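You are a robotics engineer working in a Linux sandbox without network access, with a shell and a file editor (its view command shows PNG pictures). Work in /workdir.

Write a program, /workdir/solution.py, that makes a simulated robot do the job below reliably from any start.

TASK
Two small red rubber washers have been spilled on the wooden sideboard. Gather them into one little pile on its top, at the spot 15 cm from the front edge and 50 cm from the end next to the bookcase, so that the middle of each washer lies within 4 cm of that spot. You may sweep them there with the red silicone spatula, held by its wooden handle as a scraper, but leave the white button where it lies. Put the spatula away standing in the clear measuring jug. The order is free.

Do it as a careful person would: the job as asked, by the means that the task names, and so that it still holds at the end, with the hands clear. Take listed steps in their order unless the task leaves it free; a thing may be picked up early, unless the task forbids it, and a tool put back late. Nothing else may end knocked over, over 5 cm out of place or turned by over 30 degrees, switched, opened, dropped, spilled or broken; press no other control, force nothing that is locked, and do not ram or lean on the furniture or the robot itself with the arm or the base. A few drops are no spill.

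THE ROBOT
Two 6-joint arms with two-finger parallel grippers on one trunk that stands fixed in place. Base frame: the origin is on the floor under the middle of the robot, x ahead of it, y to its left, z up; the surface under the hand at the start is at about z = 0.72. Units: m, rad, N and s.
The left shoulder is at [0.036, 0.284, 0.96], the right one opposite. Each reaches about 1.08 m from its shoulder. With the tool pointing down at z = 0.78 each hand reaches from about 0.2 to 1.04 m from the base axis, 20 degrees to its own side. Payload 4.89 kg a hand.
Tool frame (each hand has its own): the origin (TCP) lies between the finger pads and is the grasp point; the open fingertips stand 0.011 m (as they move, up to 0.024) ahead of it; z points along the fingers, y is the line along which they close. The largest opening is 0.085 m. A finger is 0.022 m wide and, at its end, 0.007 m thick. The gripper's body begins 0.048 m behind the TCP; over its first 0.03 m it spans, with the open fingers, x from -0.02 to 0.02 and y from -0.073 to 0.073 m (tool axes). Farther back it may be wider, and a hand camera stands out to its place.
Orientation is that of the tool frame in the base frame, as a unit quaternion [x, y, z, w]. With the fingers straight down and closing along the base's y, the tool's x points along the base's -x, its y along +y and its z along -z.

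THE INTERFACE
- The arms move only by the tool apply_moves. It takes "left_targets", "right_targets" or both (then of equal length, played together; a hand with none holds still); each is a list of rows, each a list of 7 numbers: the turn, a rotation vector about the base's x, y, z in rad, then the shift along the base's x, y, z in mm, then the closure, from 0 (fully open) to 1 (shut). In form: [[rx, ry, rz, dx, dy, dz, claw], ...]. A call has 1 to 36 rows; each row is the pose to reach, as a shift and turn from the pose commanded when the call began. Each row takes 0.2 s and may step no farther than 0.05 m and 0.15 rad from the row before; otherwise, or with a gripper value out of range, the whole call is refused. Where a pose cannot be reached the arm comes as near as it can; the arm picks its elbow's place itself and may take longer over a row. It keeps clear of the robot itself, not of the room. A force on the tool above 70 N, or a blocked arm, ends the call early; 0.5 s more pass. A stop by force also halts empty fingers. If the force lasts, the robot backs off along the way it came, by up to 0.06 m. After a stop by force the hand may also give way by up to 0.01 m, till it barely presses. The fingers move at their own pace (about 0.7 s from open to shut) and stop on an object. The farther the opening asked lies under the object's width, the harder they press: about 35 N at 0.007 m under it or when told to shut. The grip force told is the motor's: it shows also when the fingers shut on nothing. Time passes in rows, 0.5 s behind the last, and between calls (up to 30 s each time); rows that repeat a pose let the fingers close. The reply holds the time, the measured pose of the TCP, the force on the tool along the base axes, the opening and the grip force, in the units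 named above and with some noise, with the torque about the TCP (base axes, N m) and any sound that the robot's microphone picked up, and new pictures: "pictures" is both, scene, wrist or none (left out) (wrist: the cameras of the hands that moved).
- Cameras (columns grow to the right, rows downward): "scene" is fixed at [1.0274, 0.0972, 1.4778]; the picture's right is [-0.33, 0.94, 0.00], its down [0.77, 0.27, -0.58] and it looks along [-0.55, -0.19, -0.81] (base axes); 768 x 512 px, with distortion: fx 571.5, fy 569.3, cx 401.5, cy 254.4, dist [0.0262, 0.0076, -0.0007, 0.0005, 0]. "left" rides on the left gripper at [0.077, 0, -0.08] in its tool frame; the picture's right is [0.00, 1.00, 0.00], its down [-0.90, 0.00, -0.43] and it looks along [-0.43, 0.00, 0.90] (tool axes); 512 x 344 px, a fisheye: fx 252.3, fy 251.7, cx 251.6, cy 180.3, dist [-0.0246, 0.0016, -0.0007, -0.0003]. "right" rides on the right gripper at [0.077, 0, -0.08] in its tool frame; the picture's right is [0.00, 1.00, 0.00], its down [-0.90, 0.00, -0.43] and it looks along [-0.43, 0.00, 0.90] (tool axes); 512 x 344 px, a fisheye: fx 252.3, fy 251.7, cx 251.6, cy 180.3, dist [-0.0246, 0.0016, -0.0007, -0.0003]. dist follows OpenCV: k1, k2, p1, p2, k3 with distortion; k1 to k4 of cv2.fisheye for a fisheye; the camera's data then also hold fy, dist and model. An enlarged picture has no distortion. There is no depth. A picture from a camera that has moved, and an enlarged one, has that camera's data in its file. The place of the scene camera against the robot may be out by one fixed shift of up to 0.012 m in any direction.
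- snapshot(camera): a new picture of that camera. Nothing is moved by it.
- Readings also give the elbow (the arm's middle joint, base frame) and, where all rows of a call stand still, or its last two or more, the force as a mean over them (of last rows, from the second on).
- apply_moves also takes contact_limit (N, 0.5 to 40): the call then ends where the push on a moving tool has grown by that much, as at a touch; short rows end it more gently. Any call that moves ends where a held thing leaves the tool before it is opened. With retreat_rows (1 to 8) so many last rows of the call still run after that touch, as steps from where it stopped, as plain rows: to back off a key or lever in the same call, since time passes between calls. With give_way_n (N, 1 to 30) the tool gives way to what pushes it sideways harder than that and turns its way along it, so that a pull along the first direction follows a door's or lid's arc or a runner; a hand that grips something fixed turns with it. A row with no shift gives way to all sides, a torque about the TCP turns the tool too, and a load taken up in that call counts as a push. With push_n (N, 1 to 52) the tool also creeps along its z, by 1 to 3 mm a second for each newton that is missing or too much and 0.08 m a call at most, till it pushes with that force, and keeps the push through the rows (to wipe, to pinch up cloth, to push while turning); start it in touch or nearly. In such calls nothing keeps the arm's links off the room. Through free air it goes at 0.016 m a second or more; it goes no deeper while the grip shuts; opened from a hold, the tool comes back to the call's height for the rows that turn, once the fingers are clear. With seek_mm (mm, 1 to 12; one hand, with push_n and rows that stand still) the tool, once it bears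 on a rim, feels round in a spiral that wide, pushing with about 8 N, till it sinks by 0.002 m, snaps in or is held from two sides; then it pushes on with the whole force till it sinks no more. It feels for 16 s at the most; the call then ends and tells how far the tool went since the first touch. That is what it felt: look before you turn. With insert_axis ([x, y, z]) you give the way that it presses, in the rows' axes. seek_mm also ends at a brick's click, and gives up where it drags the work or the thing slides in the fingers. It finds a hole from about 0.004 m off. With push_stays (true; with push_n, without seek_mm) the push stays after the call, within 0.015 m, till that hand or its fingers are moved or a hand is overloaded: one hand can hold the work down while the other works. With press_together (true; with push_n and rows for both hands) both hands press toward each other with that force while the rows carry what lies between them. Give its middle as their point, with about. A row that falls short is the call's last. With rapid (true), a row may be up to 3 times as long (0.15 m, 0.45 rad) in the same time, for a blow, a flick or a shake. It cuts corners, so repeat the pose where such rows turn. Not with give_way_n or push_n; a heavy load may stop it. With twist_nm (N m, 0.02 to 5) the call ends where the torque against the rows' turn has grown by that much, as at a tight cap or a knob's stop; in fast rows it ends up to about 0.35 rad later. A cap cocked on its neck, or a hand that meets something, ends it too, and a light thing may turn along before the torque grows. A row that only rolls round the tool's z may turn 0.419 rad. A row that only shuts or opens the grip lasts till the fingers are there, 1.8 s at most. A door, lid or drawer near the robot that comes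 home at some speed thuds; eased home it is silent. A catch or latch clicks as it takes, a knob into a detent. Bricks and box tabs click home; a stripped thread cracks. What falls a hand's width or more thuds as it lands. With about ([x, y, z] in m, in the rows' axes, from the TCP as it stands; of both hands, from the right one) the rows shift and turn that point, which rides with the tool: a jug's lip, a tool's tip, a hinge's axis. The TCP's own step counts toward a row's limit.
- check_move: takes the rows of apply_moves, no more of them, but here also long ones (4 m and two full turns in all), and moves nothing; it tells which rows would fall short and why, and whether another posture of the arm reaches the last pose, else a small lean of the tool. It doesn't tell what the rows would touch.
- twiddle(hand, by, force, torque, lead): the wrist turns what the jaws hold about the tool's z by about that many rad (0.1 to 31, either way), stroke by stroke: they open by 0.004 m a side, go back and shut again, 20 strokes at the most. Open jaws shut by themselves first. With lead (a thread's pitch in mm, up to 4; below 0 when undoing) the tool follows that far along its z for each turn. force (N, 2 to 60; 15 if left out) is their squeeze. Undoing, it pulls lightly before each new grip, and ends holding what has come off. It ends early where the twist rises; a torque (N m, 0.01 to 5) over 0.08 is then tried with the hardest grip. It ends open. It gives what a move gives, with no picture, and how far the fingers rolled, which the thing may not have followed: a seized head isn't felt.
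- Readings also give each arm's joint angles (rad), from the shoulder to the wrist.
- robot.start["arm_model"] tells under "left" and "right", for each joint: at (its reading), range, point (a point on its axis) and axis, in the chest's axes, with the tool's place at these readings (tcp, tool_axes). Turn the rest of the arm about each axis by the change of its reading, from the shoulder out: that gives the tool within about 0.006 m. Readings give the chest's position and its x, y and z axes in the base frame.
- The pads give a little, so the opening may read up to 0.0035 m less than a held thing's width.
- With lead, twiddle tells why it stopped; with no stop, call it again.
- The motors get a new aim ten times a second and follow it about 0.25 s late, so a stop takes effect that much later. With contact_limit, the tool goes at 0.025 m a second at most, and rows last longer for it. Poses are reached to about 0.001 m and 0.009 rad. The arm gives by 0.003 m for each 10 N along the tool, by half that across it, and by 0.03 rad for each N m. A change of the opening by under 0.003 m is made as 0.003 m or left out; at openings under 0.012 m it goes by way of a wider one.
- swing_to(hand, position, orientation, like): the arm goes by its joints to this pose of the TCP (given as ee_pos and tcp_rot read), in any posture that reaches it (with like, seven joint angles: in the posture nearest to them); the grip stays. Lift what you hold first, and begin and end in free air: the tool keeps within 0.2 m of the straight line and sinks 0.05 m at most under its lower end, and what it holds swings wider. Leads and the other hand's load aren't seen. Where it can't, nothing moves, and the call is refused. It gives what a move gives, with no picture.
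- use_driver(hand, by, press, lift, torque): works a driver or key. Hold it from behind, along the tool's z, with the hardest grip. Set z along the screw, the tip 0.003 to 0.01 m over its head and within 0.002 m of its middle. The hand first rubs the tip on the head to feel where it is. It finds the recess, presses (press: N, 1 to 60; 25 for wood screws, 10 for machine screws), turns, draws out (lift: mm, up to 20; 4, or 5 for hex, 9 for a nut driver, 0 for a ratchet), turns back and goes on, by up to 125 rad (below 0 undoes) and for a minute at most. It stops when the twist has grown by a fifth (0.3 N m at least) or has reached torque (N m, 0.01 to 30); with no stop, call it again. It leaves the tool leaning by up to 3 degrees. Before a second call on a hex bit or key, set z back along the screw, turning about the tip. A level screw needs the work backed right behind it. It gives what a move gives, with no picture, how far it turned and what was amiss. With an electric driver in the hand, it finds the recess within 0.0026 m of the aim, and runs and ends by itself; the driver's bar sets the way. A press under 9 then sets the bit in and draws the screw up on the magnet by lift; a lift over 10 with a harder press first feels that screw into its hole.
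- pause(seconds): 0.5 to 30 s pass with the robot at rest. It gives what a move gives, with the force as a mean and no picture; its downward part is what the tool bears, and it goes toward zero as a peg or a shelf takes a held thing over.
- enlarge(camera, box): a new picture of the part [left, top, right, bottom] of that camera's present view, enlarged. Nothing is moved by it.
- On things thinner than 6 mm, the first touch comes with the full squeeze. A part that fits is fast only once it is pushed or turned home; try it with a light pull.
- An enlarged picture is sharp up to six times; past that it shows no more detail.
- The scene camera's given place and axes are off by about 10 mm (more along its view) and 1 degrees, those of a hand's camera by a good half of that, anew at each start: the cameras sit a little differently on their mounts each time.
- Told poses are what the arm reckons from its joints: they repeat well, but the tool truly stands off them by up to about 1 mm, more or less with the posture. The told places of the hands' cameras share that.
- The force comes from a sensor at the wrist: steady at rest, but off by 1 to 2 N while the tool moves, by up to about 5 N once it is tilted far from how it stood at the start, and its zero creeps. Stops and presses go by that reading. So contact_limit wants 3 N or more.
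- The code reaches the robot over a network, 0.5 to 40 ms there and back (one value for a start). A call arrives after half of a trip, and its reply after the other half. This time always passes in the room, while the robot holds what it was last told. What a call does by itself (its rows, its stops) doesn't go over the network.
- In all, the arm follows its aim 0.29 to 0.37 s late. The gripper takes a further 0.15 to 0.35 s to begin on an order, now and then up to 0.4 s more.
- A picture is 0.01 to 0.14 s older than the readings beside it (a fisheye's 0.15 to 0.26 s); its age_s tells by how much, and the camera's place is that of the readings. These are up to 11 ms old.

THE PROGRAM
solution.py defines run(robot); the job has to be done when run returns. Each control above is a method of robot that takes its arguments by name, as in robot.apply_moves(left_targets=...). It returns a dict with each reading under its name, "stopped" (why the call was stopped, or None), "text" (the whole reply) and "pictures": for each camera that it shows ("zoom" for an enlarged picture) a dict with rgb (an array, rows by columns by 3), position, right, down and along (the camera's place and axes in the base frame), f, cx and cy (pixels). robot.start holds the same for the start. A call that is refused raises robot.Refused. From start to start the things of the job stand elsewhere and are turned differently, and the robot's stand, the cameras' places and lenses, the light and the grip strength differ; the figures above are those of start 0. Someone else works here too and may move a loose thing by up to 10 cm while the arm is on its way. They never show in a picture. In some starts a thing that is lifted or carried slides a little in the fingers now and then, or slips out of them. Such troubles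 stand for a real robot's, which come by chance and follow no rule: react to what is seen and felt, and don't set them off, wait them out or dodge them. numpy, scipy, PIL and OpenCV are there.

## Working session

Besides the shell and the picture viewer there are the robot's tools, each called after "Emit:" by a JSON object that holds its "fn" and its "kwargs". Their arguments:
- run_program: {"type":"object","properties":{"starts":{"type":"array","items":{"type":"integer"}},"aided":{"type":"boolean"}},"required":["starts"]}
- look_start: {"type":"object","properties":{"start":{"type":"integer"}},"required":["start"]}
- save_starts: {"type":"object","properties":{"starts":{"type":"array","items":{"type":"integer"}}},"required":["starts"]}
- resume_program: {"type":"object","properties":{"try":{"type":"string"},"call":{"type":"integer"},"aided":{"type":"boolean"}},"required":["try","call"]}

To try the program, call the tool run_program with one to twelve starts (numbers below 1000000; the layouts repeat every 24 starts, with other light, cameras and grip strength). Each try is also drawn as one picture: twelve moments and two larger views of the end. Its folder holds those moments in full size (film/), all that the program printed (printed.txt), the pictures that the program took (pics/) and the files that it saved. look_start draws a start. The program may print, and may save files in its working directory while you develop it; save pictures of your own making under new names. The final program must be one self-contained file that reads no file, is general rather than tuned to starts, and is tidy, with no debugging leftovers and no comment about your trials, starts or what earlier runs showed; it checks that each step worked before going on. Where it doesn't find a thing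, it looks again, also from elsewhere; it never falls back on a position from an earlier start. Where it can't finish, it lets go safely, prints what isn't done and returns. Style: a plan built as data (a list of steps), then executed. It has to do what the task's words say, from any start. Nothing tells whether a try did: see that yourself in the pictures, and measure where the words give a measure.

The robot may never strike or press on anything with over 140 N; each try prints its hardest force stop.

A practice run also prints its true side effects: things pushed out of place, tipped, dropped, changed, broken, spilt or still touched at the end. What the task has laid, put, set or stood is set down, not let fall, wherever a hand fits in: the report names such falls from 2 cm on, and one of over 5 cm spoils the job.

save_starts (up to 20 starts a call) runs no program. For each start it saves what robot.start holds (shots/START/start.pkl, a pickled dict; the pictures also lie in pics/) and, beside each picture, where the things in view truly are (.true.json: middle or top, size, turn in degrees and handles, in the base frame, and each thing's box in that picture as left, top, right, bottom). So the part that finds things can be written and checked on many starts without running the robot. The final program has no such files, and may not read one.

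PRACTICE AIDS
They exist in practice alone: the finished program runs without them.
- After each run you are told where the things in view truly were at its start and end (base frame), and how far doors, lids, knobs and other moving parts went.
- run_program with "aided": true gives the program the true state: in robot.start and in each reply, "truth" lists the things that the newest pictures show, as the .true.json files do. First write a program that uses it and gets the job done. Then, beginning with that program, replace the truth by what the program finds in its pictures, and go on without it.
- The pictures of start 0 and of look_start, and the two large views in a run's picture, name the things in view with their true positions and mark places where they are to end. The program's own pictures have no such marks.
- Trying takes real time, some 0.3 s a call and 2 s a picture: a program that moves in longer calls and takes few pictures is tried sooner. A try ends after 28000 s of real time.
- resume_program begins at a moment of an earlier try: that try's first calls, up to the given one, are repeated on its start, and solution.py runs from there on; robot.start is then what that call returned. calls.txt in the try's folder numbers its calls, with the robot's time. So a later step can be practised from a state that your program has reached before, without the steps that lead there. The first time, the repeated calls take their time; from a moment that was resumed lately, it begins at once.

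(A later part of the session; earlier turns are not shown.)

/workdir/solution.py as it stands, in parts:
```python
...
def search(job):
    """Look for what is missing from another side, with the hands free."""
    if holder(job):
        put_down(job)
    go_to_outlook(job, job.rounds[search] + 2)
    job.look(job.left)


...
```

```bash
cd /workdir && cp -r src src_v14 && sh dev/build.sh final && python3 - <<'E'
import ast,re,collections
s=open('solution.py').read()
t=ast.parse(s)
names=collections.Counter(re.findall(r'[A-Za-z_][A-Za-z_0-9]*',s))
defs=set()
for n in ast.walk(t):
    if isinstance(n,(ast.FunctionDef,ast.ClassDef)): defs.add(n.name)
    if isinstance(n,ast.Name) and isinstance(n.ctx,ast.Store): defs.add(n.id)
    if isinstance(n,ast.Attribute) and isinstance(n.ctx,ast.Store): defs.add(n.attr)
    if isinstance(n,ast.arg): defs.add(n.arg)
    if isinstance(n,(ast.Import,ast.ImportFrom)):
        for a in n.names: defs.add((a.asname or a.name).split('.')[0])
print([d for d in defs if names[d]<2])
print([ (i+1,l) for i,l in enumerate(s.splitlines()) if len(l)>120 or l!=l.rstrip()])
print([l for l in s.splitlines() if re.search(r'open\(|pickle|truth|debug|TODO|start \d|trial|print',l)])
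E
cat src/p1_geometry.py
```

```text
[]
[]
['            trials = best + moves * np.multiply(steps, 0.5 ** halving)', '            scores = score(trials)', '            best = trials[np.argmax(scores)]', '    def back(trials):', '        lines = board.at(u, board.depth + trials[:, :1] + trials[:, 1:] * (u - 0.5))', '            best, match = climb(lambda trials: spatula_match(views, lying(trials, trials[:, 2]), width),', '    def score(trials, width=2):', '        match = spatula_match([view], tool @ hold_of(*trials.T), width, handle=False)', '        return match - 8 * np.abs(trials[:, 1] - length) - 0.1 * np.abs(trials[:, 3])', '        trial = dict(zip(errors, values[:len(spread)].reshape(-1, 6)))', '        misses = [(view.project(places[index], trial[view.camera]) - pixel) / noise', "            print(f'Trying to {step.goal}: {setback}.')", "        print('Done:' if holds else 'Not done:', result)"]
"""Sweep two washers into a pile on the sideboard and stand the spatula in the measuring jug.

The hand cameras survey the top and are calibrated on what lies there. The spatula is laid with
its handle over the front edge, taken by the left hand, and used in short guarded pushes with a
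look after each. Then it is leaned into the jug. Units are m, rad and N. Places on the sideboard
are (u, v, h): from the end by the bookcase, from the front edge, and above the top.
"""
import contextlib
import functools
import itertools
from collections import Counter, namedtuple

import cv2
import numpy as np
from scipy import ndimage
from scipy.optimize import least_squares
from scipy.sparse.csgraph import dijkstra
from scipy.spatial.distance import cdist
from scipy.spatial.transform import Rotation

UP = np.array([0.0, 0.0, 1.0])
HANDS = ('left', 'right')
CAMERAS = ('scene', *HANDS)

# The task and the room.
TOP_Z = 0.72
SPOT = (0.50, 0.15)
SPOT_RADIUS = 0.04
BOOKCASE_SIDE, BOOKCASE_FRONT = -0.07, 0.14
MOVED_AT_MOST = 0.13

# Shapes of the things. The spatula's frame has its origin at the middle of the blade's tip,
# x out of the blade's face and z from the handle toward the tip.
WASHER_RADIUS, WASHER_HEIGHT = 0.012, 0.004
SPATULA_LENGTH, SPATULA_THICKNESS, HANDLE_HOLE = 0.266, 0.013, 0.258
BLADE_LENGTH, BLADE_MIDDLE, BLADE_HALF_WIDTH, HANDLE_HALF_WIDTH = 0.104, 0.049, 0.027, 0.0085
JUG_HEIGHT, JUG_RIM_RADIUS, JUG_FOOT_RADIUS, JUG_FLOOR, JUG_WATER = 0.145, 0.0585, 0.045, 0.004, 0.054
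METRONOME_HEIGHT, METRONOME_HALF_FOOT, METRONOME_HALF_TOP = 0.21, 0.0565, 0.018

# The middle of the finger pads in the tool frame, with the fingers nearly shut.
PAD_MIDDLE = np.array([0.0, 0.0, 0.005])
FULL_OPENING, HANDLE_OPENING = 0.085, 0.046


class Setback(Exception):
    """A step did not work; the plan is taken up again from what is seen."""


# ---------------------------------------------------------------------------- geometry

def unit(vector):
    vector = np.asarray(vector, float)
    return vector / np.linalg.norm(vector, axis=-1, keepdims=True)


def heading(angle):
    """The level unit vector(s) at this angle from the base's x."""
    angle = np.asarray(angle, float)
    return np.stack([np.cos(angle), np.sin(angle), np.zeros_like(angle)], -1)


def azimuth(vector):
    return np.arctan2(vector[..., 1], vector[..., 0])


def level(vector):
    return np.asarray(vector, float) * [1, 1, 0]


def gap(a, b):
    """Distance between places as seen from above."""
    return np.linalg.norm(level(np.subtract(a, b)), axis=-1)


def pose_of(origin, x, z):
    """4x4 pose(s) with this origin and z, whose x is as near to the given one as it can be."""
    origin, x, z = np.broadcast_arrays(origin, x, unit(z))
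    y = unit(np.cross(z, x))
    pose = np.zeros(z.shape[:-1] + (4, 4))
    pose[..., :3, :] = np.stack([np.cross(y, z), y, z, origin], -1)
    pose[..., 3, 3] = 1
    return pose


def shifted(pose, shift):
    return pose_of(pose[..., :3, 3] + shift, pose[..., :3, 0], pose[..., :3, 2])


def carry(pose, points):
    """Points given in the pose's frame, in the frame that the pose is given in."""
    return points @ np.swapaxes(pose[..., :3, :3], -1, -2) + pose[..., None, :3, 3]


def turned(pose, angle):
    """The pose(s) turned about the vertical through their origin."""
    turn = pose_of(np.zeros(3), heading(angle), UP)[..., :3, :3] @ pose[..., :3, :3]
    return pose_of(pose[..., :3, 3], turn[..., 0], turn[..., 2])


def turn_between(a, b):
    trace = np.sum(a[..., :3, :3] * b[..., :3, :3], axis=(-1, -2))
    return np.arccos(np.clip((trace - 1) / 2, -1, 1))


def effort(a, b):
    """How far apart two poses are, with a radian counted as 0.12 m."""
    return np.linalg.norm(a[..., :3, 3] - b[..., :3, 3], axis=-1) + 0.12 * turn_between(a, b)


def grid(*axes):
    """All combinations of the axes' values, one flat array for each axis."""
    return [values.ravel() for values in np.meshgrid(*axes, indexing='ij')]


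def box_distance(points, low, high):
    """Distance from an axis-parallel box; below zero inside it."""
    out = np.maximum(np.subtract(low, points), np.subtract(points, high))
    return np.linalg.norm(np.maximum(out, 0), axis=-1) + np.minimum(out.max(-1), 0)


def column_distance(points, foot, radii, heights):
    """Distance from an upright round body with these radii at these two heights above its foot."""
    height = points[..., 2] - foot[2]
    aside = gap(points, foot) - np.interp(height, heights, radii)
    beyond = np.maximum(heights[0] - height, height - heights[1])
    return np.hypot(np.maximum(aside, 0), np.maximum(beyond, 0)) + np.minimum(np.maximum(aside, beyond), 0)


def cheapest_path(costs, is_free, likeness, patience=150):
    """The nodes after the first on a cheap way to the last one that has only free legs, or None.

    Legs are checked only when they are needed, and a blocked one makes those like it dearer.
    """
    is_free, costs = functools.cache(is_free), costs.copy()
    for _ in range(patience):
        totals, before = dijkstra(costs, indices=0, return_predecessors=True)
        if np.isinf(totals[-1]):
            break
        path = [len(costs) - 1]
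        while path[0] != 0:
            path.insert(0, before[path[0]])
        blocked = next((leg for leg in zip(path, path[1:]) if not is_free(*leg)), None)
        if blocked is None:
            return path[1:]
        costs += 0.2 * np.outer(*likeness[list(blocked)])
        costs[blocked] = np.inf
    return None


class Sideboard:
    """The top's frame: its front corner by the bookcase, and its depth."""

    def __init__(self, corner, backward, depth):
        self.corner, self.depth = np.asarray(corner, float), depth
        self.axes = np.array([np.cross(UP, backward), backward, UP])
        self.along, self.backward = self.axes[:2]

    def at(self, u, v, h=0.0):
        return self.corner + np.stack(np.broadcast_arrays(u, v, h), -1) @ self.axes

    def local(self, points):
        return (np.asarray(points) - self.corner) @ self.axes.T

    def inset(self, points):
        """How far inside the top's edges the points lie."""
        u, v, _ = np.moveaxis(self.local(points), -1, 0)
        return np.minimum(u, np.minimum(v, self.depth - v))


# ---------------------------------------------------------------------------- the robot's body

def fingertip(opening):
    """How far ahead of the TCP the fingertips stand at this opening."""
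    return 0.0245 - 0.0135 * min(abs(opening) / FULL_OPENING, 1) ** 2.7


def gripper_balls(opening):
    """Balls (x, y, z, radius) in the tool frame that fill the gripper, its camera and the wrist."""
    half = opening / 2
    finger = [(half + 0.004, fingertip(opening) - 0.012, 0.012), (half + 0.005, -0.006, 0.012),
              (half + 0.014, -0.026, 0.017), (0.6 * half + 0.034, -0.046, 0.018),
              (0.25 * half + 0.040, -0.068, 0.020)]
    balls = [(0, side * y, z, radius) for y, z, radius in finger for side in (-1, 1)]
    balls += [(0, 0, -0.075, 0.032), (0, 0, -0.110, 0.040), (0, 0, -0.155, 0.042),
              (0, 0, -0.200, 0.044), (0, 0, -0.245, 0.050), (0, 0, -0.270, 0.046),
              (0.052, 0, -0.110, 0.016), (0.084, 0, -0.094, 0.026)]
    return np.array(balls)


def spatula_balls():
    """Balls (x, y, z, radius) in the spatula's frame that fill it."""
    blade = [(0, y, -s, 0.007) for s in (0.009, 0.032, 0.055, 0.078) for y in (-0.021, 0, 0.021)]
    handle = [(0, 0, -s, 0.009) for s in np.linspace(0.1, SPATULA_LENGTH - 0.009, 9)]
    return np.array(blade + handle)


def placed(pose, balls):
    """Balls given in the pose's frame, in the frame that the pose is given in."""
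    centres = carry(pose, balls[:, :3])
    return np.concatenate([centres, np.broadcast_to(balls[:, 3:], centres.shape[:-1] + (1,))], -1)


class Arm:
    """One arm's geometry, in the posture with the elbow up and the wrist behind the tool."""

    UPPER, FORE, OFFSET, WRIST, HAND = 0.425, 0.392, 0.134, 0.100, 0.242
    REACH, ROLL = (0.16, 0.808), 2.99
    BEAM = ((-0.10, -0.56, 0.745), (0.165, 0.56, 0.80))

    def __init__(self, name, start):
        self.base = np.add(start['chest position'], start['arm_model'][name]['point'][0])
        self.offset = -self.OFFSET if name == 'left' else self.OFFSET

    def _axes(self, position, z):
        """The wrist's crossing point, the shoulder's axis and the middle wrist joint's axis."""
        cross = position - self.HAND * z
        radius = np.maximum(gap(cross, self.base), self.OFFSET)
        outward = heading(azimuth(cross - self.base) - np.arcsin(self.offset / radius))
        shoulder_axis = np.cross(UP, outward)
        return cross, shoulder_axis, unit(np.cross(z, shoulder_axis))

    def roll(self, pose):
        """The last joint's angle: zero with the camera toward the wrist."""
        z, x = pose[..., :3, 2], -pose[..., :3, 0]
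        axis = self._axes(pose[..., :3, 3], z)[2]
        return np.arctan2(np.sum(np.cross(axis, x) * z, -1), np.sum(axis * x, -1))

    def _chain(self, pose):
        cross, shoulder_axis, axis = self._axes(pose[..., :3, 3], pose[..., :3, 2])
        middle = cross - self.WRIST * axis
        return middle, middle - self.offset * shoulder_axis, shoulder_axis

    def reaches(self, pose, slack=0.0):
        _, wrist, shoulder_axis = self._chain(pose)
        span = np.linalg.norm(wrist - self.base, axis=-1)
        ahead = np.sum(np.cross(wrist - self.base, shoulder_axis) * UP, -1)
        sideways = np.abs(np.sum(pose[..., :3, 2] * shoulder_axis, -1))
        return ((span > self.REACH[0]) & (span < self.REACH[1] + slack) & (ahead > 0.1)
                & (np.abs(self.roll(pose)) < self.ROLL + 8 * slack) & (sideways < 0.9 + slack))

    def balls(self, pose, opening):
        """Balls that fill the gripper and, after those, the arm from the wrist to the shoulder."""
        middle, wrist, shoulder_axis = self._chain(pose)
        span = np.linalg.norm(wrist - self.base, axis=-1, keepdims=True)
        toward = (wrist - self.base) / span
        along = np.minimum((self.UPPER ** 2 - self.FORE ** 2 + span ** 2) / (2 * span), self.UPPER)
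        rise = np.sqrt(np.maximum(self.UPPER ** 2 - along ** 2, 0))
        elbow = self.base + along * toward + rise * np.cross(toward, shoulder_axis)
        aside = self.offset * shoulder_axis
        links = [(middle, 0.062), ((middle + wrist) / 2, 0.045), (wrist, 0.060)]
        links += [(wrist + part * (elbow - wrist), 0.05) for part in np.linspace(0.17, 0.83, 5)]
        links += [(elbow, 0.075)]
        links += [(elbow + aside + part * (self.base - elbow), 0.07) for part in np.linspace(0, 1, 6)]
        arm = np.stack([np.concatenate([centre, np.full_like(span, radius)], -1)
                        for centre, radius in links], -2)
        return np.concatenate([placed(pose, gripper_balls(opening)), arm], -2)

    def turning(self, start, end):
        """The turn between poses, or that of the last joint where it has to go the long way round."""
        return np.maximum(turn_between(start, end), np.abs(self.roll(end) - self.roll(start)) - 0.5)

    def toil(self, start, end):
        """The length of the way between poses, with its turning counted by the time that it takes."""
        return np.linalg.norm(end[..., :3, 3] - start[..., :3, 3], axis=-1) + 0.3 * self.turning(start, end)

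    def between(self, start, end, parts, pivot):
        """Poses on a way that keeps the last joint in range. The pivot, a pose in the tool frame, goes straight."""
        def blend(first, last):
            return first + np.multiply.outer(parts, last - first)

        ends = np.stack(np.broadcast_arrays(start, end))
        x, _, z, position = np.moveaxis(blend(*(ends @ pivot))[..., :3, :], -1, 0)
        roll = blend(*np.unwrap([self.roll(ends), self.roll(ends @ pivot)], axis=0)[1])[..., None]
        axis = self._axes(position, unit(z))[2]
        rolled = -axis * np.cos(roll) - np.cross(unit(z), axis) * np.sin(roll)
        wide = self.turning(start, end) > 0.33
        return pose_of(position, np.where(wide[..., None], rolled, x), z) @ np.linalg.inv(pivot)

    def way(self, start, end, pivot, shift, turn):
        """That way after its start, in equal steps of at most this shift and turn."""
        poses = self.between(start, end, np.linspace(0, 1, 41), pivot)
        shifts = np.linalg.norm(np.diff(poses[:, :3, 3], axis=0), axis=1)
        count = np.ceil(max(40 * shifts.max() / shift, 40 * turn_between(poses[1:], poses[:-1]).max() / turn, 1))
        return self.between(start, end, np.arange(1, count + 1) / count, pivot)

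    def parked(self):
        """High up in front of the shoulder, where the camera overlooks the room."""
        return pose_of(self.base + [0.35, self.offset, 0.42], [-1, 0, 0], -UP)
```

Emit:
{"fn": "run_program", "kwargs": {"starts": [204,205,206,207,208,209,210,211,212,213,214,215]}}

```text
start 204: the program ran to its end; ended at 246 s after 150 calls; force stops 0; side effects: none; picture: runs/041_start204/film.png
truly, at the start (base frame, m): tap washer middle [0.621, -0.168, 0.722], turned -54.0 degrees; teak sideboard top top [0.971, 0.019, 0.72], turned -135.0 degrees; tap washer middle [0.786, -0.009, 0.722], turned 31.0 degrees; silicone spatula middle [0.799, 0.102, 0.726], turned -130.0 degrees; metronome rod middle [0.486, -0.373, 0.855], turned to 0.0 degrees (shut -32.0, open 32.0); metronome catch middle [0.481, -0.368, 0.782], slid to 0.0 (shut 0.0, open 0.04); metronome middle [0.53, -0.417, 0.825], turned -135.0 degrees; metronome key middle [0.476, -0.471, 0.75], turned to 0.0 degrees (shut 0.0, open 360.0); coat button middle [0.699, -0.362, 0.722], turned 45.0 degrees; top teak sideboard drawer middle [0.551, -0.306, 0.597], slid to 0.0 (shut 0.0, open 0.338)
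truly, at the end (base frame, m): tap washer middle [0.699, -0.151, 0.722], turned -70.0 degrees; teak sideboard top top [0.971, 0.019, 0.72], turned -135.0 degrees; tap washer middle [0.708, -0.126, 0.722], turned 22.0 degrees; silicone spatula middle [0.9, -0.116, 0.842], turned 15.0 degrees; book middle [0.338, -0.687, 1.216], turned -135.0 degrees
truly, parts that move: metronome rod turns from -32 (shut) to 32 (open) degrees: 0 at the start, 0 to 0 on the way, 0 at the end; metronome catch slides from 0 (shut) to 40 (open) mm: 0 at the start, 0 to 0 on the way, 0 at the end; metronome key turns from 0 (shut) to 360 (open) degrees: 0 at the start, 0 to 0 on the way, 0 at the end; top teak sideboard drawer slides from 0 (shut) to 338 (open) mm: 0 at the start, 0 to 0 on the way, 0 at the end; record player tone arm turns from 0 (shut) to 44 (open) degrees: 0 at the start, 0 to 0 on the way, 0 at the end; right teak sideboard door turns from 0 (shut) to 108 (open) degrees: 0 at the start, 0 to 0 on the way, 0 at the end; middle teak sideboard drawer slides from 0 (shut) to 338 (open) mm: 0 at the start, 0 to 0 on the way, 0 at the end
Done: the washers lie at the spot
Done: the spatula stands in the jug
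Done: the hands are clear

start 205: the program ran to its end; ended at 299 s after 200 calls; force stops 0; side effects: none; picture: runs/041_start205/film.png
truly, at the start (base frame, m): tap washer middle [0.353, -0.402, 0.722], turned 130.0 degrees; teak sideboard top top [0.971, 0.019, 0.72], turned -135.0 degrees; tap washer middle [0.628, -0.13, 0.722], turned 93.0 degrees; silicone spatula middle [0.732, -0.073, 0.726], turned -45.0 degrees; water jug top [0.938, 0.104, 0.724], turned -115.0 degrees; metronome rod middle [0.486, -0.373, 0.855], turned to 0.0 degrees (shut -32.0, open 32.0); metronome catch middle [0.481, -0.368, 0.782], slid to 0.0 (shut 0.0, open 0.04); metronome middle [0.53, -0.417, 0.825], turned -135.0 degrees; metronome key middle [0.476, -0.471, 0.75], turned to 0.0 degrees (shut 0.0, open 360.0); coat button middle [0.665, -0.395, 0.722], turned 45.0 degrees; top teak sideboard drawer middle [0.551, -0.306, 0.597], slid to 0.0 (shut 0.0, open 0.338); measuring jug middle [0.931, 0.091, 0.792], turned -115.0 degrees
truly, at the end (base frame, m): tap washer middle [0.688, -0.151, 0.722], turned 140.0 degrees; teak sideboard top top [0.971, 0.019, 0.72], turned -135.0 degrees; tap washer middle [0.707, -0.135, 0.722], turned 92.0 degrees; silicone spatula middle [0.899, 0.095, 0.843], turned 9.0 degrees; water jug top [0.938, 0.104, 0.724], turned -115.0 degrees; book middle [0.338, -0.687, 1.216], turned -135.0 degrees
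truly, parts that move: metronome rod turns from -32 (shut) to 32 (open) degrees: 0 at the start, 0 to 0 on the way, 0 at the end; metronome catch slides from 0 (shut) to 40 (open) mm: 0 at the start, 0 to 0 on the way, 0 at the end; metronome key turns from 0 (shut) to 360 (open) degrees: 0 at the start, 0 to 0 on the way, 0 at the end; top teak sideboard drawer slides from 0 (shut) to 338 (open) mm: 0 at the start, 0 to 0 on the way, 0 at the end; record player tone arm turns from 0 (shut) to 44 (open) degrees: 0 at the start, 0 to 0 on the way, 0 at the end; right teak sideboard door turns from 0 (shut) to 108 (open) degrees: 0 at the start, 0 to 0 on the way, 0 at the end; middle teak sideboard drawer slides from 0 (shut) to 338 (open) mm: 0 at the start, 0 to 0 on the way, 0 at the end
Done: the washers lie at the spot
Done: the spatula stands in the jug
Done: the hands are clear

start 206: the program ran to its end; ended at 263 s after 162 calls; force stops 0; side effects: none; picture: runs/041_start206/film.png
truly, at the start (base frame, m): tap washer middle [0.503, -0.272, 0.722], turned -38.0 degrees; teak sideboard top top [0.971, 0.019, 0.72], turned -135.0 degrees; tap washer middle [0.786, -0.013, 0.722], turned 21.0 degrees; silicone spatula middle [0.912, 0.007, 0.726], turned 135.0 degrees; water jug top [0.919, 0.186, 0.724], turned 52.0 degrees; measuring jug middle [0.928, 0.197, 0.792], turned 52.0 degrees; metronome rod middle [0.486, -0.373, 0.855], turned to 0.0 degrees (shut -32.0, open 32.0); coat button middle [0.771, -0.29, 0.722], turned 45.0 degrees; metronome middle [0.53, -0.417, 0.825], turned -135.0 degrees; metronome catch middle [0.481, -0.368, 0.782], slid to 0.0 (shut 0.0, open 0.04); metronome key middle [0.476, -0.471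, 0.75], turned to 0.0 degrees (shut 0.0, open 360.0); top teak sideboard drawer middle [0.551, -0.306, 0.597], slid to 0.0 (shut 0.0, open 0.338)
truly, at the end (base frame, m): tap washer middle [0.689, -0.135, 0.722], turned -19.0 degrees; teak sideboard top top [0.971, 0.019, 0.72], turned -135.0 degrees; tap washer middle [0.725, -0.132, 0.722], turned 18.0 degrees; silicone spatula middle [0.881, 0.164, 0.843], turned 32.0 degrees; book middle [0.338, -0.687, 1.216], turned -135.0 degrees
truly, parts that move: metronome rod turns from -32 (shut) to 32 (open) degrees: 0 at the start, 0 to 0 on the way, 0 at the end; metronome catch slides from 0 (shut) to 40 (open) mm: 0 at the start, 0 to 0 on the way, 0 at the end; metronome key turns from 0 (shut) to 360 (open) degrees: 0 at the start, 0 to 0 on the way, 0 at the end; top teak sideboard drawer slides from 0 (shut) to 338 (open) mm: 0 at the start, 0 to 0 on the way, 0 at the end; record player tone arm turns from 0 (shut) to 44 (open) degrees: 0 at the start, 0 to 0 on the way, 0 at the end; right teak sideboard door turns from 0 (shut) to 108 (open) degrees: 0 at the start, 0 to 0 on the way, 0 at the end
Done: the washers lie at the spot
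Done: the spatula stands in the jug
Done: the hands are clear

start 207: the program ran to its end; ended at 316 s after 190 calls; force stops 0; side effects: tap washer tipped; picture: runs/041_start207/film.png
truly, at the start (base frame, m): tap washer middle [0.558, -0.193, 0.722], turned -141.0 degrees; teak sideboard top top [0.935, -0.016, 0.72], turned -135.0 degrees; tap washer middle [0.809, 0.058, 0.722], turned 106.0 degrees; silicone spatula middle [0.739, -0.08, 0.726], turned -44.0 degrees; metronome rod middle [0.451, -0.409, 0.855], turned to 0.0 degrees (shut -32.0, open 32.0); metronome middle [0.495, -0.453, 0.825], turned -135.0 degrees; metronome catch middle [0.445, -0.403, 0.782], slid to 0.0 (shut 0.0, open 0.04); coat button middle [0.688, -0.373, 0.722], turned 45.0 degrees; top teak sideboard drawer middle [0.516, -0.342, 0.597], slid to 0.0 (shut 0.0, open 0.338)
truly, at the end (base frame, m): tap washer middle [0.665, -0.194, 0.722], turned 112.0 degrees; teak sideboard top top [0.935, -0.016, 0.72], turned -135.0 degrees; tap washer middle [0.683, -0.17, 0.722], turned 119.0 degrees; silicone spatula middle [0.974, 0.036, 0.839], turned -69.0 degrees; water jug top [0.988, -0.005, 0.724], turned -66.0 degrees
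truly, parts that move: metronome rod turns from -32 (shut) to 32 (open) degrees: 0 at the start, 0 to 0 on the way, 0 at the end; metronome catch slides from 0 (shut) to 40 (open) mm: 0 at the start, 0 to 0 on the way, 0 at the end; top teak sideboard drawer slides from 0 (shut) to 338 (open) mm: 0 at the start, 0 to 0 on the way, 0 at the end; record player tone arm turns from 0 (shut) to 44 (open) degrees: 0 at the start, 0 to 0 on the way, 0 at the end; metronome key turns from 0 (shut) to 360 (open) degrees: 0 at the start, 0 to 0 on the way, 0 at the end; right teak sideboard door turns from 0 (shut) to 108 (open) degrees: 0 at the start, 0 to 0 on the way, 0 at the end; middle teak sideboard drawer slides from 0 (shut) to 338 (open) mm: 0 at the start, 0 to 0 on the way, 0 at the end
Trying to take the spatula by its handle: the spatula slipped out of the fingers.
Trying to sweep the washers together at the spot: the spatula slipped out of the fingers.
Done: the washers lie at the spot
Done: the spatula stands in the jug
Done: the hands are clear

start 208: the program ran to its end; ended at 521 s after 311 calls; force stops 0; side effects: tap washer tipped; tap washer on the floor; picture: runs/041_start208/film.png
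truly, at the start (base frame, m): tap washer middle [0.554, -0.24, 0.722], turned -114.0 degrees; teak sideboard top top [0.936, -0.016, 0.72], turned -135.0 degrees; tap washer middle [0.62, -0.145, 0.722], turned 108.0 degrees; silicone spatula middle [0.76, -0.145, 0.726], turned 135.0 degrees; metronome rod middle [0.451, -0.409, 0.855], turned to 0.0 degrees (shut -32.0, open 32.0); metronome catch middle [0.445, -0.403, 0.782], slid to 0.0 (shut 0.0, open 0.04); metronome middle [0.495, -0.453, 0.825], turned -135.0 degrees; metronome key middle [0.441, -0.506, 0.75], turned to 0.0 degrees (shut 0.0, open 360.0); coat button middle [0.619, -0.442, 0.722], turned 45.0 degrees; measuring jug middle [0.841, -0.047, 0.792], turned -28.0 degrees; top teak sideboard drawer middle [0.516, -0.341, 0.597], slid to 0.0 (shut 0.0, open 0.338)
truly, at the end (base frame, m): tap washer middle [0.675, -0.163, 0.722], turned -134.0 degrees; teak sideboard top top [0.936, -0.016, 0.72], turned -135.0 degrees; silicone spatula middle [0.787, -0.048, 0.845], turned 13.0 degrees
truly, parts that move: metronome rod turns from -32 (shut) to 32 (open) degrees: 0 at the start, 0 to 0 on the way, 0 at the end; metronome catch slides from 0 (shut) to 40 (open) mm: 0 at the start, 0 to 0 on the way, 0 at the end; metronome key turns from 0 (shut) to 360 (open) degrees: 0 at the start, 0 to 0 on the way, 0 at the end; top teak sideboard drawer slides from 0 (shut) to 338 (open) mm: 0 at the start, 0 to 0 on the way, 0 at the end; record player tone arm turns from 0 (shut) to 44 (open) degrees: 0 at the start, 0 to 0 on the way, 0 at the end; right teak sideboard door turns from 0 (shut) to 108 (open) degrees: 0 at the start, 0 to 0 on the way, 0 at the end; middle teak sideboard drawer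 slides from 0 (shut) to 338 (open) mm: 0 at the start, 0 to 0 on the way, 0 at the end
Trying to take the spatula by its handle: the spatula slipped out of the fingers.
Trying to take the spatula by its handle: the spatula slipped out of the fingers.
Trying to sweep the washers together at the spot: a washer is not where it was.
Trying to sweep the washers together at the spot: the spatula slipped out of the fingers.
Trying to sweep the washers together at the spot: the spatula slipped out of the fingers.
Trying to sweep the washers together at the spot: a washer is not where it was.
Not done: the washers lie at the spot
Done: the spatula stands in the jug
Done: the hands are clear

start 209: the program ran to its end; ended at 227 s after 138 calls; force stops 0; side effects: none; picture: runs/041_start209/film.png
truly, at the start (base frame, m): tap washer middle [0.533, -0.233, 0.722], turned -46.0 degrees; teak sideboard top top [0.971, 0.019, 0.72], turned -135.0 degrees; tap washer middle [0.701, -0.054, 0.722], turned 162.0 degrees; silicone spatula middle [0.769, -0.014, 0.726], turned 132.0 degrees; water jug top [1.009, 0.058, 0.724], turned -152.0 degrees; metronome rod middle [0.486, -0.373, 0.855], turned to 0.0 degrees (shut -32.0, open 32.0); coat button middle [0.704, -0.357, 0.722], turned 45.0 degrees; metronome middle [0.53, -0.417, 0.825], turned -135.0 degrees; metronome catch middle [0.481, -0.368, 0.782], slid to 0.0 (shut 0.0, open 0.04); top teak sideboard drawer middle [0.551, -0.306, 0.597], slid to 0.0 (shut 0.0, open 0.338)
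truly, at the end (base frame, m): tap washer middle [0.692, -0.156, 0.722], turned -42.0 degrees; teak sideboard top top [0.971, 0.019, 0.72], turned -135.0 degrees; tap washer middle [0.716, -0.137, 0.722], turned 166.0 degrees; silicone spatula middle [0.969, 0.054, 0.843], turned 9.0 degrees; book middle [0.338, -0.687, 1.216], turned -135.0 degrees
truly, parts that move: metronome rod turns from -32 (shut) to 32 (open) degrees: 0 at the start, 0 to 0 on the way, 0 at the end; metronome catch slides from 0 (shut) to 40 (open) mm: 0 at the start, 0 to 0 on the way, 0 at the end; top teak sideboard drawer slides from 0 (shut) to 338 (open) mm: 0 at the start, 0 to 0 on the way, 0 at the end; record player tone arm turns from 0 (shut) to 44 (open) degrees: 0 at the start, 0 to 0 on the way, 0 at the end; metronome key turns from 0 (shut) to 360 (open) degrees: 0 at the start, 0 to 0 on the way, 0 at the end; right teak sideboard door turns from 0 (shut) to 108 (open) degrees: 0 at the start, 0 to 0 on the way, 0 at the end
Done: the washers lie at the spot
Done: the spatula stands in the jug
Done: the hands are clear

start 210: the program ran to its end; ended at 264 s after 151 calls; force stops 0; side effects: none; picture: runs/041_start210/film.png
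truly, at the start (base frame, m): tap washer middle [0.568, -0.188, 0.722], turned 7.0 degrees; teak sideboard top top [1.006, 0.054, 0.72], turned -135.0 degrees; tap washer middle [0.778, 0.035, 0.722], turned 139.0 degrees; silicone spatula middle [0.935, -0.012, 0.726], turned -147.0 degrees; water jug top [1.062, 0.242, 0.724], turned 144.0 degrees; metronome rod middle [0.522, -0.338, 0.855], turned to 0.0 degrees (shut -32.0, open 32.0); metronome catch middle [0.516, -0.332, 0.782], slid to 0.0 (shut 0.0, open 0.04); metronome middle [0.566, -0.382, 0.825], turned -135.0 degrees; metronome key middle [0.512, -0.436, 0.75], turned to 0.0 degrees (shut 0.0, open 360.0); top teak sideboard drawer middle [0.587, -0.271, 0.597], slid to 0.0 (shut 0.0, open 0.338); coat button middle [0.831, -0.23, 0.722], turned 45.0 degrees
truly, at the end (base frame, m): tap washer middle [0.724, -0.11, 0.722], turned 22.0 degrees; teak sideboard top top [1.006, 0.054, 0.72], turned -135.0 degrees; tap washer middle [0.754, -0.101, 0.722], turned 141.0 degrees; silicone spatula middle [1.023, 0.215, 0.852], turned 34.0 degrees; water jug top [1.062, 0.242, 0.724], turned 144.0 degrees; book middle [0.374, -0.651, 1.216], turned -135.0 degrees; book middle [0.364, -0.675, 1.215], turned -135.0 degrees; book middle [0.346, -0.685, 1.219], turned -135.0 degrees
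truly, parts that move: metronome rod turns from -32 (shut) to 32 (open) degrees: 0 at the start, 0 to 0 on the way, 0 at the end; metronome catch slides from 0 (shut) to 40 (open) mm: 0 at the start, 0 to 0 on the way, 0 at the end; metronome key turns from 0 (shut) to 360 (open) degrees: 0 at the start, 0 to 0 on the way, 0 at the end; top teak sideboard drawer slides from 0 (shut) to 338 (open) mm: 0 at the start, 0 to 0 on the way, 0 at the end; right teak sideboard door turns from 0 (shut) to 108 (open) degrees: 0 at the start, 0 to 0 on the way, 0 at the end; middle teak sideboard drawer slides from 0 (shut) to 338 (open) mm: 0 at the start, 0 to 0 on the way, 0 at the end; record player tone arm turns from 0 (shut) to 44 (open) degrees: 0 at the start, 0 to 0 on the way, 0 at the end
Done: the washers lie at the spot
Done: the spatula stands in the jug
Done: the hands are clear

start 211: the program ran to its end; ended at 259 s after 154 calls; force stops 0; side effects: none; picture: runs/041_start211/film.png
truly, at the start (base frame, m): tap washer middle [0.522, -0.236, 0.722], turned -63.0 degrees; teak sideboard top top [1.006, 0.054, 0.72], turned -135.0 degrees; tap washer middle [0.765, 0.004, 0.722], turned 67.0 degrees; silicone spatula middle [0.94, 0.139, 0.726], turned -56.0 degrees; metronome rod middle [0.522, -0.338, 0.855], turned to 0.0 degrees (shut -32.0, open 32.0); metronome catch middle [0.516, -0.332, 0.782], slid to 0.0 (shut 0.0, open 0.04); metronome middle [0.566, -0.382, 0.825], turned -135.0 degrees; metronome key middle [0.512, -0.436, 0.75], turned to 0.0 degrees (shut 0.0, open 360.0); coat button middle [0.826, -0.235, 0.722], turned 45.0 degrees; top teak sideboard drawer middle [0.587, -0.271, 0.597], slid to 0.0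 (shut 0.0, open 0.338)
truly, at the end (base frame, m): tap washer middle [0.722, -0.118, 0.722], turned -81.0 degrees; teak sideboard top top [1.006, 0.054, 0.72], turned -135.0 degrees; tap washer middle [0.757, -0.097, 0.722], turned 93.0 degrees; silicone spatula middle [1.026, 0.231, 0.844], turned 20.0 degrees; book middle [0.374, -0.651, 1.216], turned -135.0 degrees; book middle [0.364, -0.675, 1.215], turned -135.0 degrees; book middle [0.346, -0.685, 1.219], turned -135.0 degrees
truly, parts that move: metronome rod turns from -32 (shut) to 32 (open) degrees: 0 at the start, 0 to 0 on the way, 0 at the end; metronome catch slides from 0 (shut) to 40 (open) mm: 0 at the start, 0 to 0 on the way, 0 at the end; metronome key turns from 0 (shut) to 360 (open) degrees: 0 at the start, 0 to 0 on the way, 0 at the end; top teak sideboard drawer slides from 0 (shut) to 338 (open) mm: 0 at the start, 0 to 0 on the way, 0 at the end; record player tone arm turns from 0 (shut) to 44 (open) degrees: 0 at the start, 0 to 0 on the way, 0 at the end; right teak sideboard door turns from 0 (shut) to 108 (open) degrees: 0 at the start, 0 to 0 on the way, 0 at the end
Trying to take the spatula by its handle: the spatula slipped out of the fingers.
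Done: the washers lie at the spot
Done: the spatula stands in the jug
Done: the hands are clear

start 212: the program ran to its end; ended at 404 s after 217 calls; force stops 0; side effects: none; picture: runs/041_start212/film.png
truly, at the start (base frame, m): tap washer middle [0.505, -0.274, 0.722], turned -40.0 degrees; teak sideboard top top [0.971, 0.019, 0.72], turned -135.0 degrees; tap washer middle [0.683, -0.085, 0.722], turned -67.0 degrees; silicone spatula middle [0.782, -0.201, 0.726], turned -131.0 degrees; water jug top [1.049, 0.21, 0.724], turned 154.0 degrees; metronome rod middle [0.486, -0.373, 0.855], turned to 0.0 degrees (shut -32.0, open 32.0); metronome middle [0.53, -0.417, 0.825], turned -135.0 degrees; metronome catch middle [0.481, -0.368, 0.782], slid to 0.0 (shut 0.0, open 0.04); coat button middle [0.651, -0.41, 0.722], turned 45.0 degrees
truly, at the end (base frame, m): tap washer middle [0.693, -0.137, 0.722], turned -24.0 degrees; teak sideboard top top [0.971, 0.019, 0.72], turned -135.0 degrees; tap washer middle [0.718, -0.123, 0.722], turned -54.0 degrees; silicone spatula middle [1.009, 0.199, 0.844], turned 18.0 degrees; book middle [0.338, -0.687, 1.216], turned -135.0 degrees
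truly, parts that move: metronome rod turns from -32 (shut) to 32 (open) degrees: 0 at the start, 0 to 0 on the way, 0 at the end; metronome catch slides from 0 (shut) to 40 (open) mm: 0 at the start, 0 to 0 on the way, 0 at the end; record player tone arm turns from 0 (shut) to 44 (open) degrees: 0 at the start, 0 to 0 on the way, 0 at the end; top teak sideboard drawer slides from 0 (shut) to 338 (open) mm: 0 at the start, 0 to 0 on the way, 0 at the end; metronome key turns from 0 (shut) to 360 (open) degrees: 0 at the start, 0 to 0 on the way, 0 at the end; middle teak sideboard drawer slides from 0 (shut) to 338 (open) mm: 0 at the start, 0 to 0 on the way, 0 at the end; right teak sideboard door turns from 0 (shut) to 108 (open) degrees: 0 at the start, 0 to 0 on the way, 0 at the end; record player platter turns from 0 (shut) to 360 (open) degrees: 0 at the start, 0 to 0 on the way, 0 at the end
Trying to sweep the washers together at the spot: the spatula slipped out of the fingers.
Trying to sweep the washers together at the spot: the spatula slipped out of the fingers.
Trying to take the spatula by its handle: the spatula slipped out of the fingers.
Trying to sweep the washers together at the spot: the spatula slipped out of the fingers.
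Done: the washers lie at the spot
Done: the spatula stands in the jug
Done: the hands are clear

start 213: the program ran to its end; ended at 209 s after 132 calls; force stops 0; side effects: none; picture: runs/041_start213/film.png
truly, at the start (base frame, m): tap washer middle [0.536, 0.202, 0.722], turned 153.0 degrees; teak sideboard top top [0.673, 0.7, 0.72], turned -90.0 degrees; tap washer middle [0.554, 0.301, 0.722], turned 145.0 degrees; silicone spatula middle [0.536, 0.579, 0.726], turned -139.0 degrees; water jug top [0.796, 0.743, 0.724], turned -64.0 degrees; metronome rod middle [0.608, 0.08, 0.855], turned to 0.0 degrees (shut -32.0, open 32.0); metronome catch middle [0.6, 0.08, 0.782], slid to 0.0 (shut 0.0, open 0.04); metronome middle [0.67, 0.08, 0.825], turned -90.0 degrees; metronome key middle [0.67, 0.004, 0.75], turned to 0.0 degrees (shut 0.0, open 360.0); coat button middle [0.75, 0.209, 0.722], turned 90.0 degrees; measuring jug middle [0.802, 0.73, 0.792], turned -64.0 degrees; top teak sideboard drawer middle [0.606, 0.173, 0.597], slid to 0.0 (shut 0.0, open 0.338)
truly, at the end (base frame, m): tap washer middle [0.589, 0.391, 0.722], turned -172.0 degrees; teak sideboard top top [0.673, 0.7, 0.72], turned -90.0 degrees; tap washer middle [0.61, 0.408, 0.722], turned 125.0 degrees; silicone spatula middle [0.773, 0.711, 0.843], turned 54.0 degrees; water jug top [0.796, 0.743, 0.724], turned -64.0 degrees; book middle [0.725, -0.246, 1.216], turned -90.0 degrees; book middle [0.729, -0.29, 1.219], turned -90.0 degrees; book middle [0.735, -0.269, 1.215], turned -90.0 degrees; book middle [0.732, -0.218, 1.221], turned -90.0 degrees; book middle [0.729, -0.346, 1.208], turned -90.0 degrees; book middle [0.734, -0.314, 1.21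], turned -90.0 degrees; book middle [0.728, -0.38, 1.218], turned -90.0 degrees; book middle [0.731, -0.406, 1.21], turned -90.0 degrees; book middle [0.728, -0.43, 1.212], turned -90.0 degrees; book middle [0.729, -0.453, 1.215], turned -90.0 degrees; book middle [0.727, -0.536, 1.215], turned -90.0 degrees
truly, parts that move: metronome rod turns from -32 (shut) to 32 (open) degrees: 0 at the start, 0 to 0 on the way, 0 at the end; metronome catch slides from 0 (shut) to 40 (open) mm: 0 at the start, 0 to 0 on the way, 0 at the end; metronome key turns from 0 (shut) to 360 (open) degrees: 0 at the start, 0 to 0 on the way, 0 at the end; top teak sideboard drawer slides from 0 (shut) to 338 (open) mm: 0 at the start, 0 to 0 on the way, 0 at the end; right teak sideboard door turns from 0 (shut) to 108 (open) degrees: 0 at the start, 0 to 0 on the way, 0 at the end; record player tone arm turns from 0 (shut) to 44 (open) degrees: 0 at the start, 0 to 0 on the way, 0 at the end
Done: the washers lie at the spot
Done: the spatula stands in the jug
Done: the hands are clear

start 214: the program ran to its end; ended at 418 s after 252 calls; force stops 0; side effects: none; picture: runs/041_start214/film.png
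truly, at the start (base frame, m): tap washer middle [0.347, -0.456, 0.722], turned 109.0 degrees; teak sideboard top top [0.971, 0.019, 0.72], turned -135.0 degrees; tap washer middle [0.626, -0.15, 0.722], turned -26.0 degrees; silicone spatula middle [0.851, -0.178, 0.726], turned 81.0 degrees; water jug top [1.024, 0.044, 0.724], turned -118.0 degrees; metronome rod middle [0.486, -0.373, 0.855], turned to 0.0 degrees (shut -32.0, open 32.0); metronome middle [0.53, -0.417, 0.825], turned -135.0 degrees; metronome catch middle [0.481, -0.368, 0.782], slid to 0.0 (shut 0.0, open 0.04); metronome key middle [0.476, -0.471, 0.75], turned to 0.0 degrees (shut 0.0, open 360.0); coat button middle [0.691, -0.369, 0.722], turned 45.0 degrees; top teak sideboard drawer middle [0.551, -0.306, 0.597], slid to 0.0 (shut 0.0, open 0.338)
truly, at the end (base frame, m): tap washer middle [0.703, -0.157, 0.722], turned 144.0 degrees; teak sideboard top top [0.971, 0.019, 0.72], turned -135.0 degrees; tap washer middle [0.709, -0.13, 0.722], turned 5.0 degrees; silicone spatula middle [0.987, 0.028, 0.843], turned 23.0 degrees; book middle [0.338, -0.687, 1.216], turned -135.0 degrees
truly, parts that move: metronome rod turns from -32 (shut) to 32 (open) degrees: 0 at the start, 0 to 0 on the way, 0 at the end; metronome catch slides from 0 (shut) to 40 (open) mm: 0 at the start, 0 to 0 on the way, 0 at the end; metronome key turns from 0 (shut) to 360 (open) degrees: 0 at the start, 0 to 0 on the way, 0 at the end; top teak sideboard drawer slides from 0 (shut) to 338 (open) mm: 0 at the start, 0 to 0 on the way, 0 at the end; record player tone arm turns from 0 (shut) to 44 (open) degrees: 0 at the start, 0 to 0 on the way, 0 at the end; right teak sideboard door turns from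 0 (shut) to 108 (open) degrees: 0 at the start, 0 to 0 on the way, 0 at the end; middle teak sideboard drawer slides from 0 (shut) to 338 (open) mm: 0 at the start, 0 to 0 on the way, 0 at the end
Trying to sweep the washers together at the spot: the spatula slipped out of the fingers.
Trying to sweep the washers together at the spot: the spatula slipped out of the fingers.
Done: the washers lie at the spot
Done: the spatula stands in the jug
Done: the hands are clear

start 215: the program ran to its end; ended at 416 s after 275 calls; force stops 0; side effects: none; picture: runs/041_start215/film.png
truly, at the start (base frame, m): tap washer middle [0.549, -0.229, 0.722], turned 45.0 degrees; teak sideboard top top [1.042, 0.09, 0.72], turned -135.0 degrees; tap washer middle [0.762, -0.016, 0.722], turned 45.0 degrees; silicone spatula middle [0.714, -0.093, 0.726], turned 130.0 degrees; water jug top [0.934, 0.153, 0.724], turned 34.0 degrees; metronome rod middle [0.557, -0.303, 0.855], turned to 0.0 degrees (shut -32.0, open 32.0); metronome catch middle [0.551, -0.297, 0.782], slid to 0.0 (shut 0.0, open 0.04); metronome middle [0.601, -0.347, 0.825], turned -135.0 degrees; measuring jug middle [0.946, 0.161, 0.792], turned 34.0 degrees; metronome key middle [0.547, -0.401, 0.75], turned to 0.0 degrees (shut 0.0, open 360.0); coat button middle [0.747, -0.313, 0.722], turned 45.0 degrees; top teak sideboard drawer middle [0.622, -0.236, 0.597], slid to 0.0 (shut 0.0, open 0.338)
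truly, at the end (base frame, m): tap washer middle [0.776, -0.079, 0.722], turned 35.0 degrees; teak sideboard top top [1.042, 0.09, 0.72], turned -135.0 degrees; tap washer middle [0.792, -0.061, 0.722], turned 53.0 degrees; silicone spatula middle [0.894, 0.133, 0.842], turned 28.0 degrees; book middle [0.409, -0.616, 1.216], turned -135.0 degrees; book middle [0.399, -0.639, 1.215], turned -135.0 degrees; book middle [0.381, -0.65, 1.219], turned -135.0 degrees; book middle [0.368, -0.67, 1.21], turned -135.0 degrees; book middle [0.341, -0.69, 1.208], turned -135.0 degrees
truly, parts that move: metronome rod turns from -32 (shut) to 32 (open) degrees: 0 at the start, 0 to 0 on the way, 0 at the end; metronome catch slides from 0 (shut) to 40 (open) mm: 0 at the start, 0 to 0 on the way, 0 at the end; metronome key turns from 0 (shut) to 360 (open) degrees: 0 at the start, 0 to 0 on the way, 0 at the end; top teak sideboard drawer slides from 0 (shut) to 338 (open) mm: 0 at the start, 0 to 0 on the way, 0 at the end; middle teak sideboard drawer slides from 0 (shut) to 338 (open) mm: 0 at the start, 0 to 0 on the way, 0 at the end
Trying to take the spatula by its handle: the spatula slipped out of the fingers.
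Done: the washers lie at the spot
Done: the spatula stands in the jug
Done: the hands are clear
```

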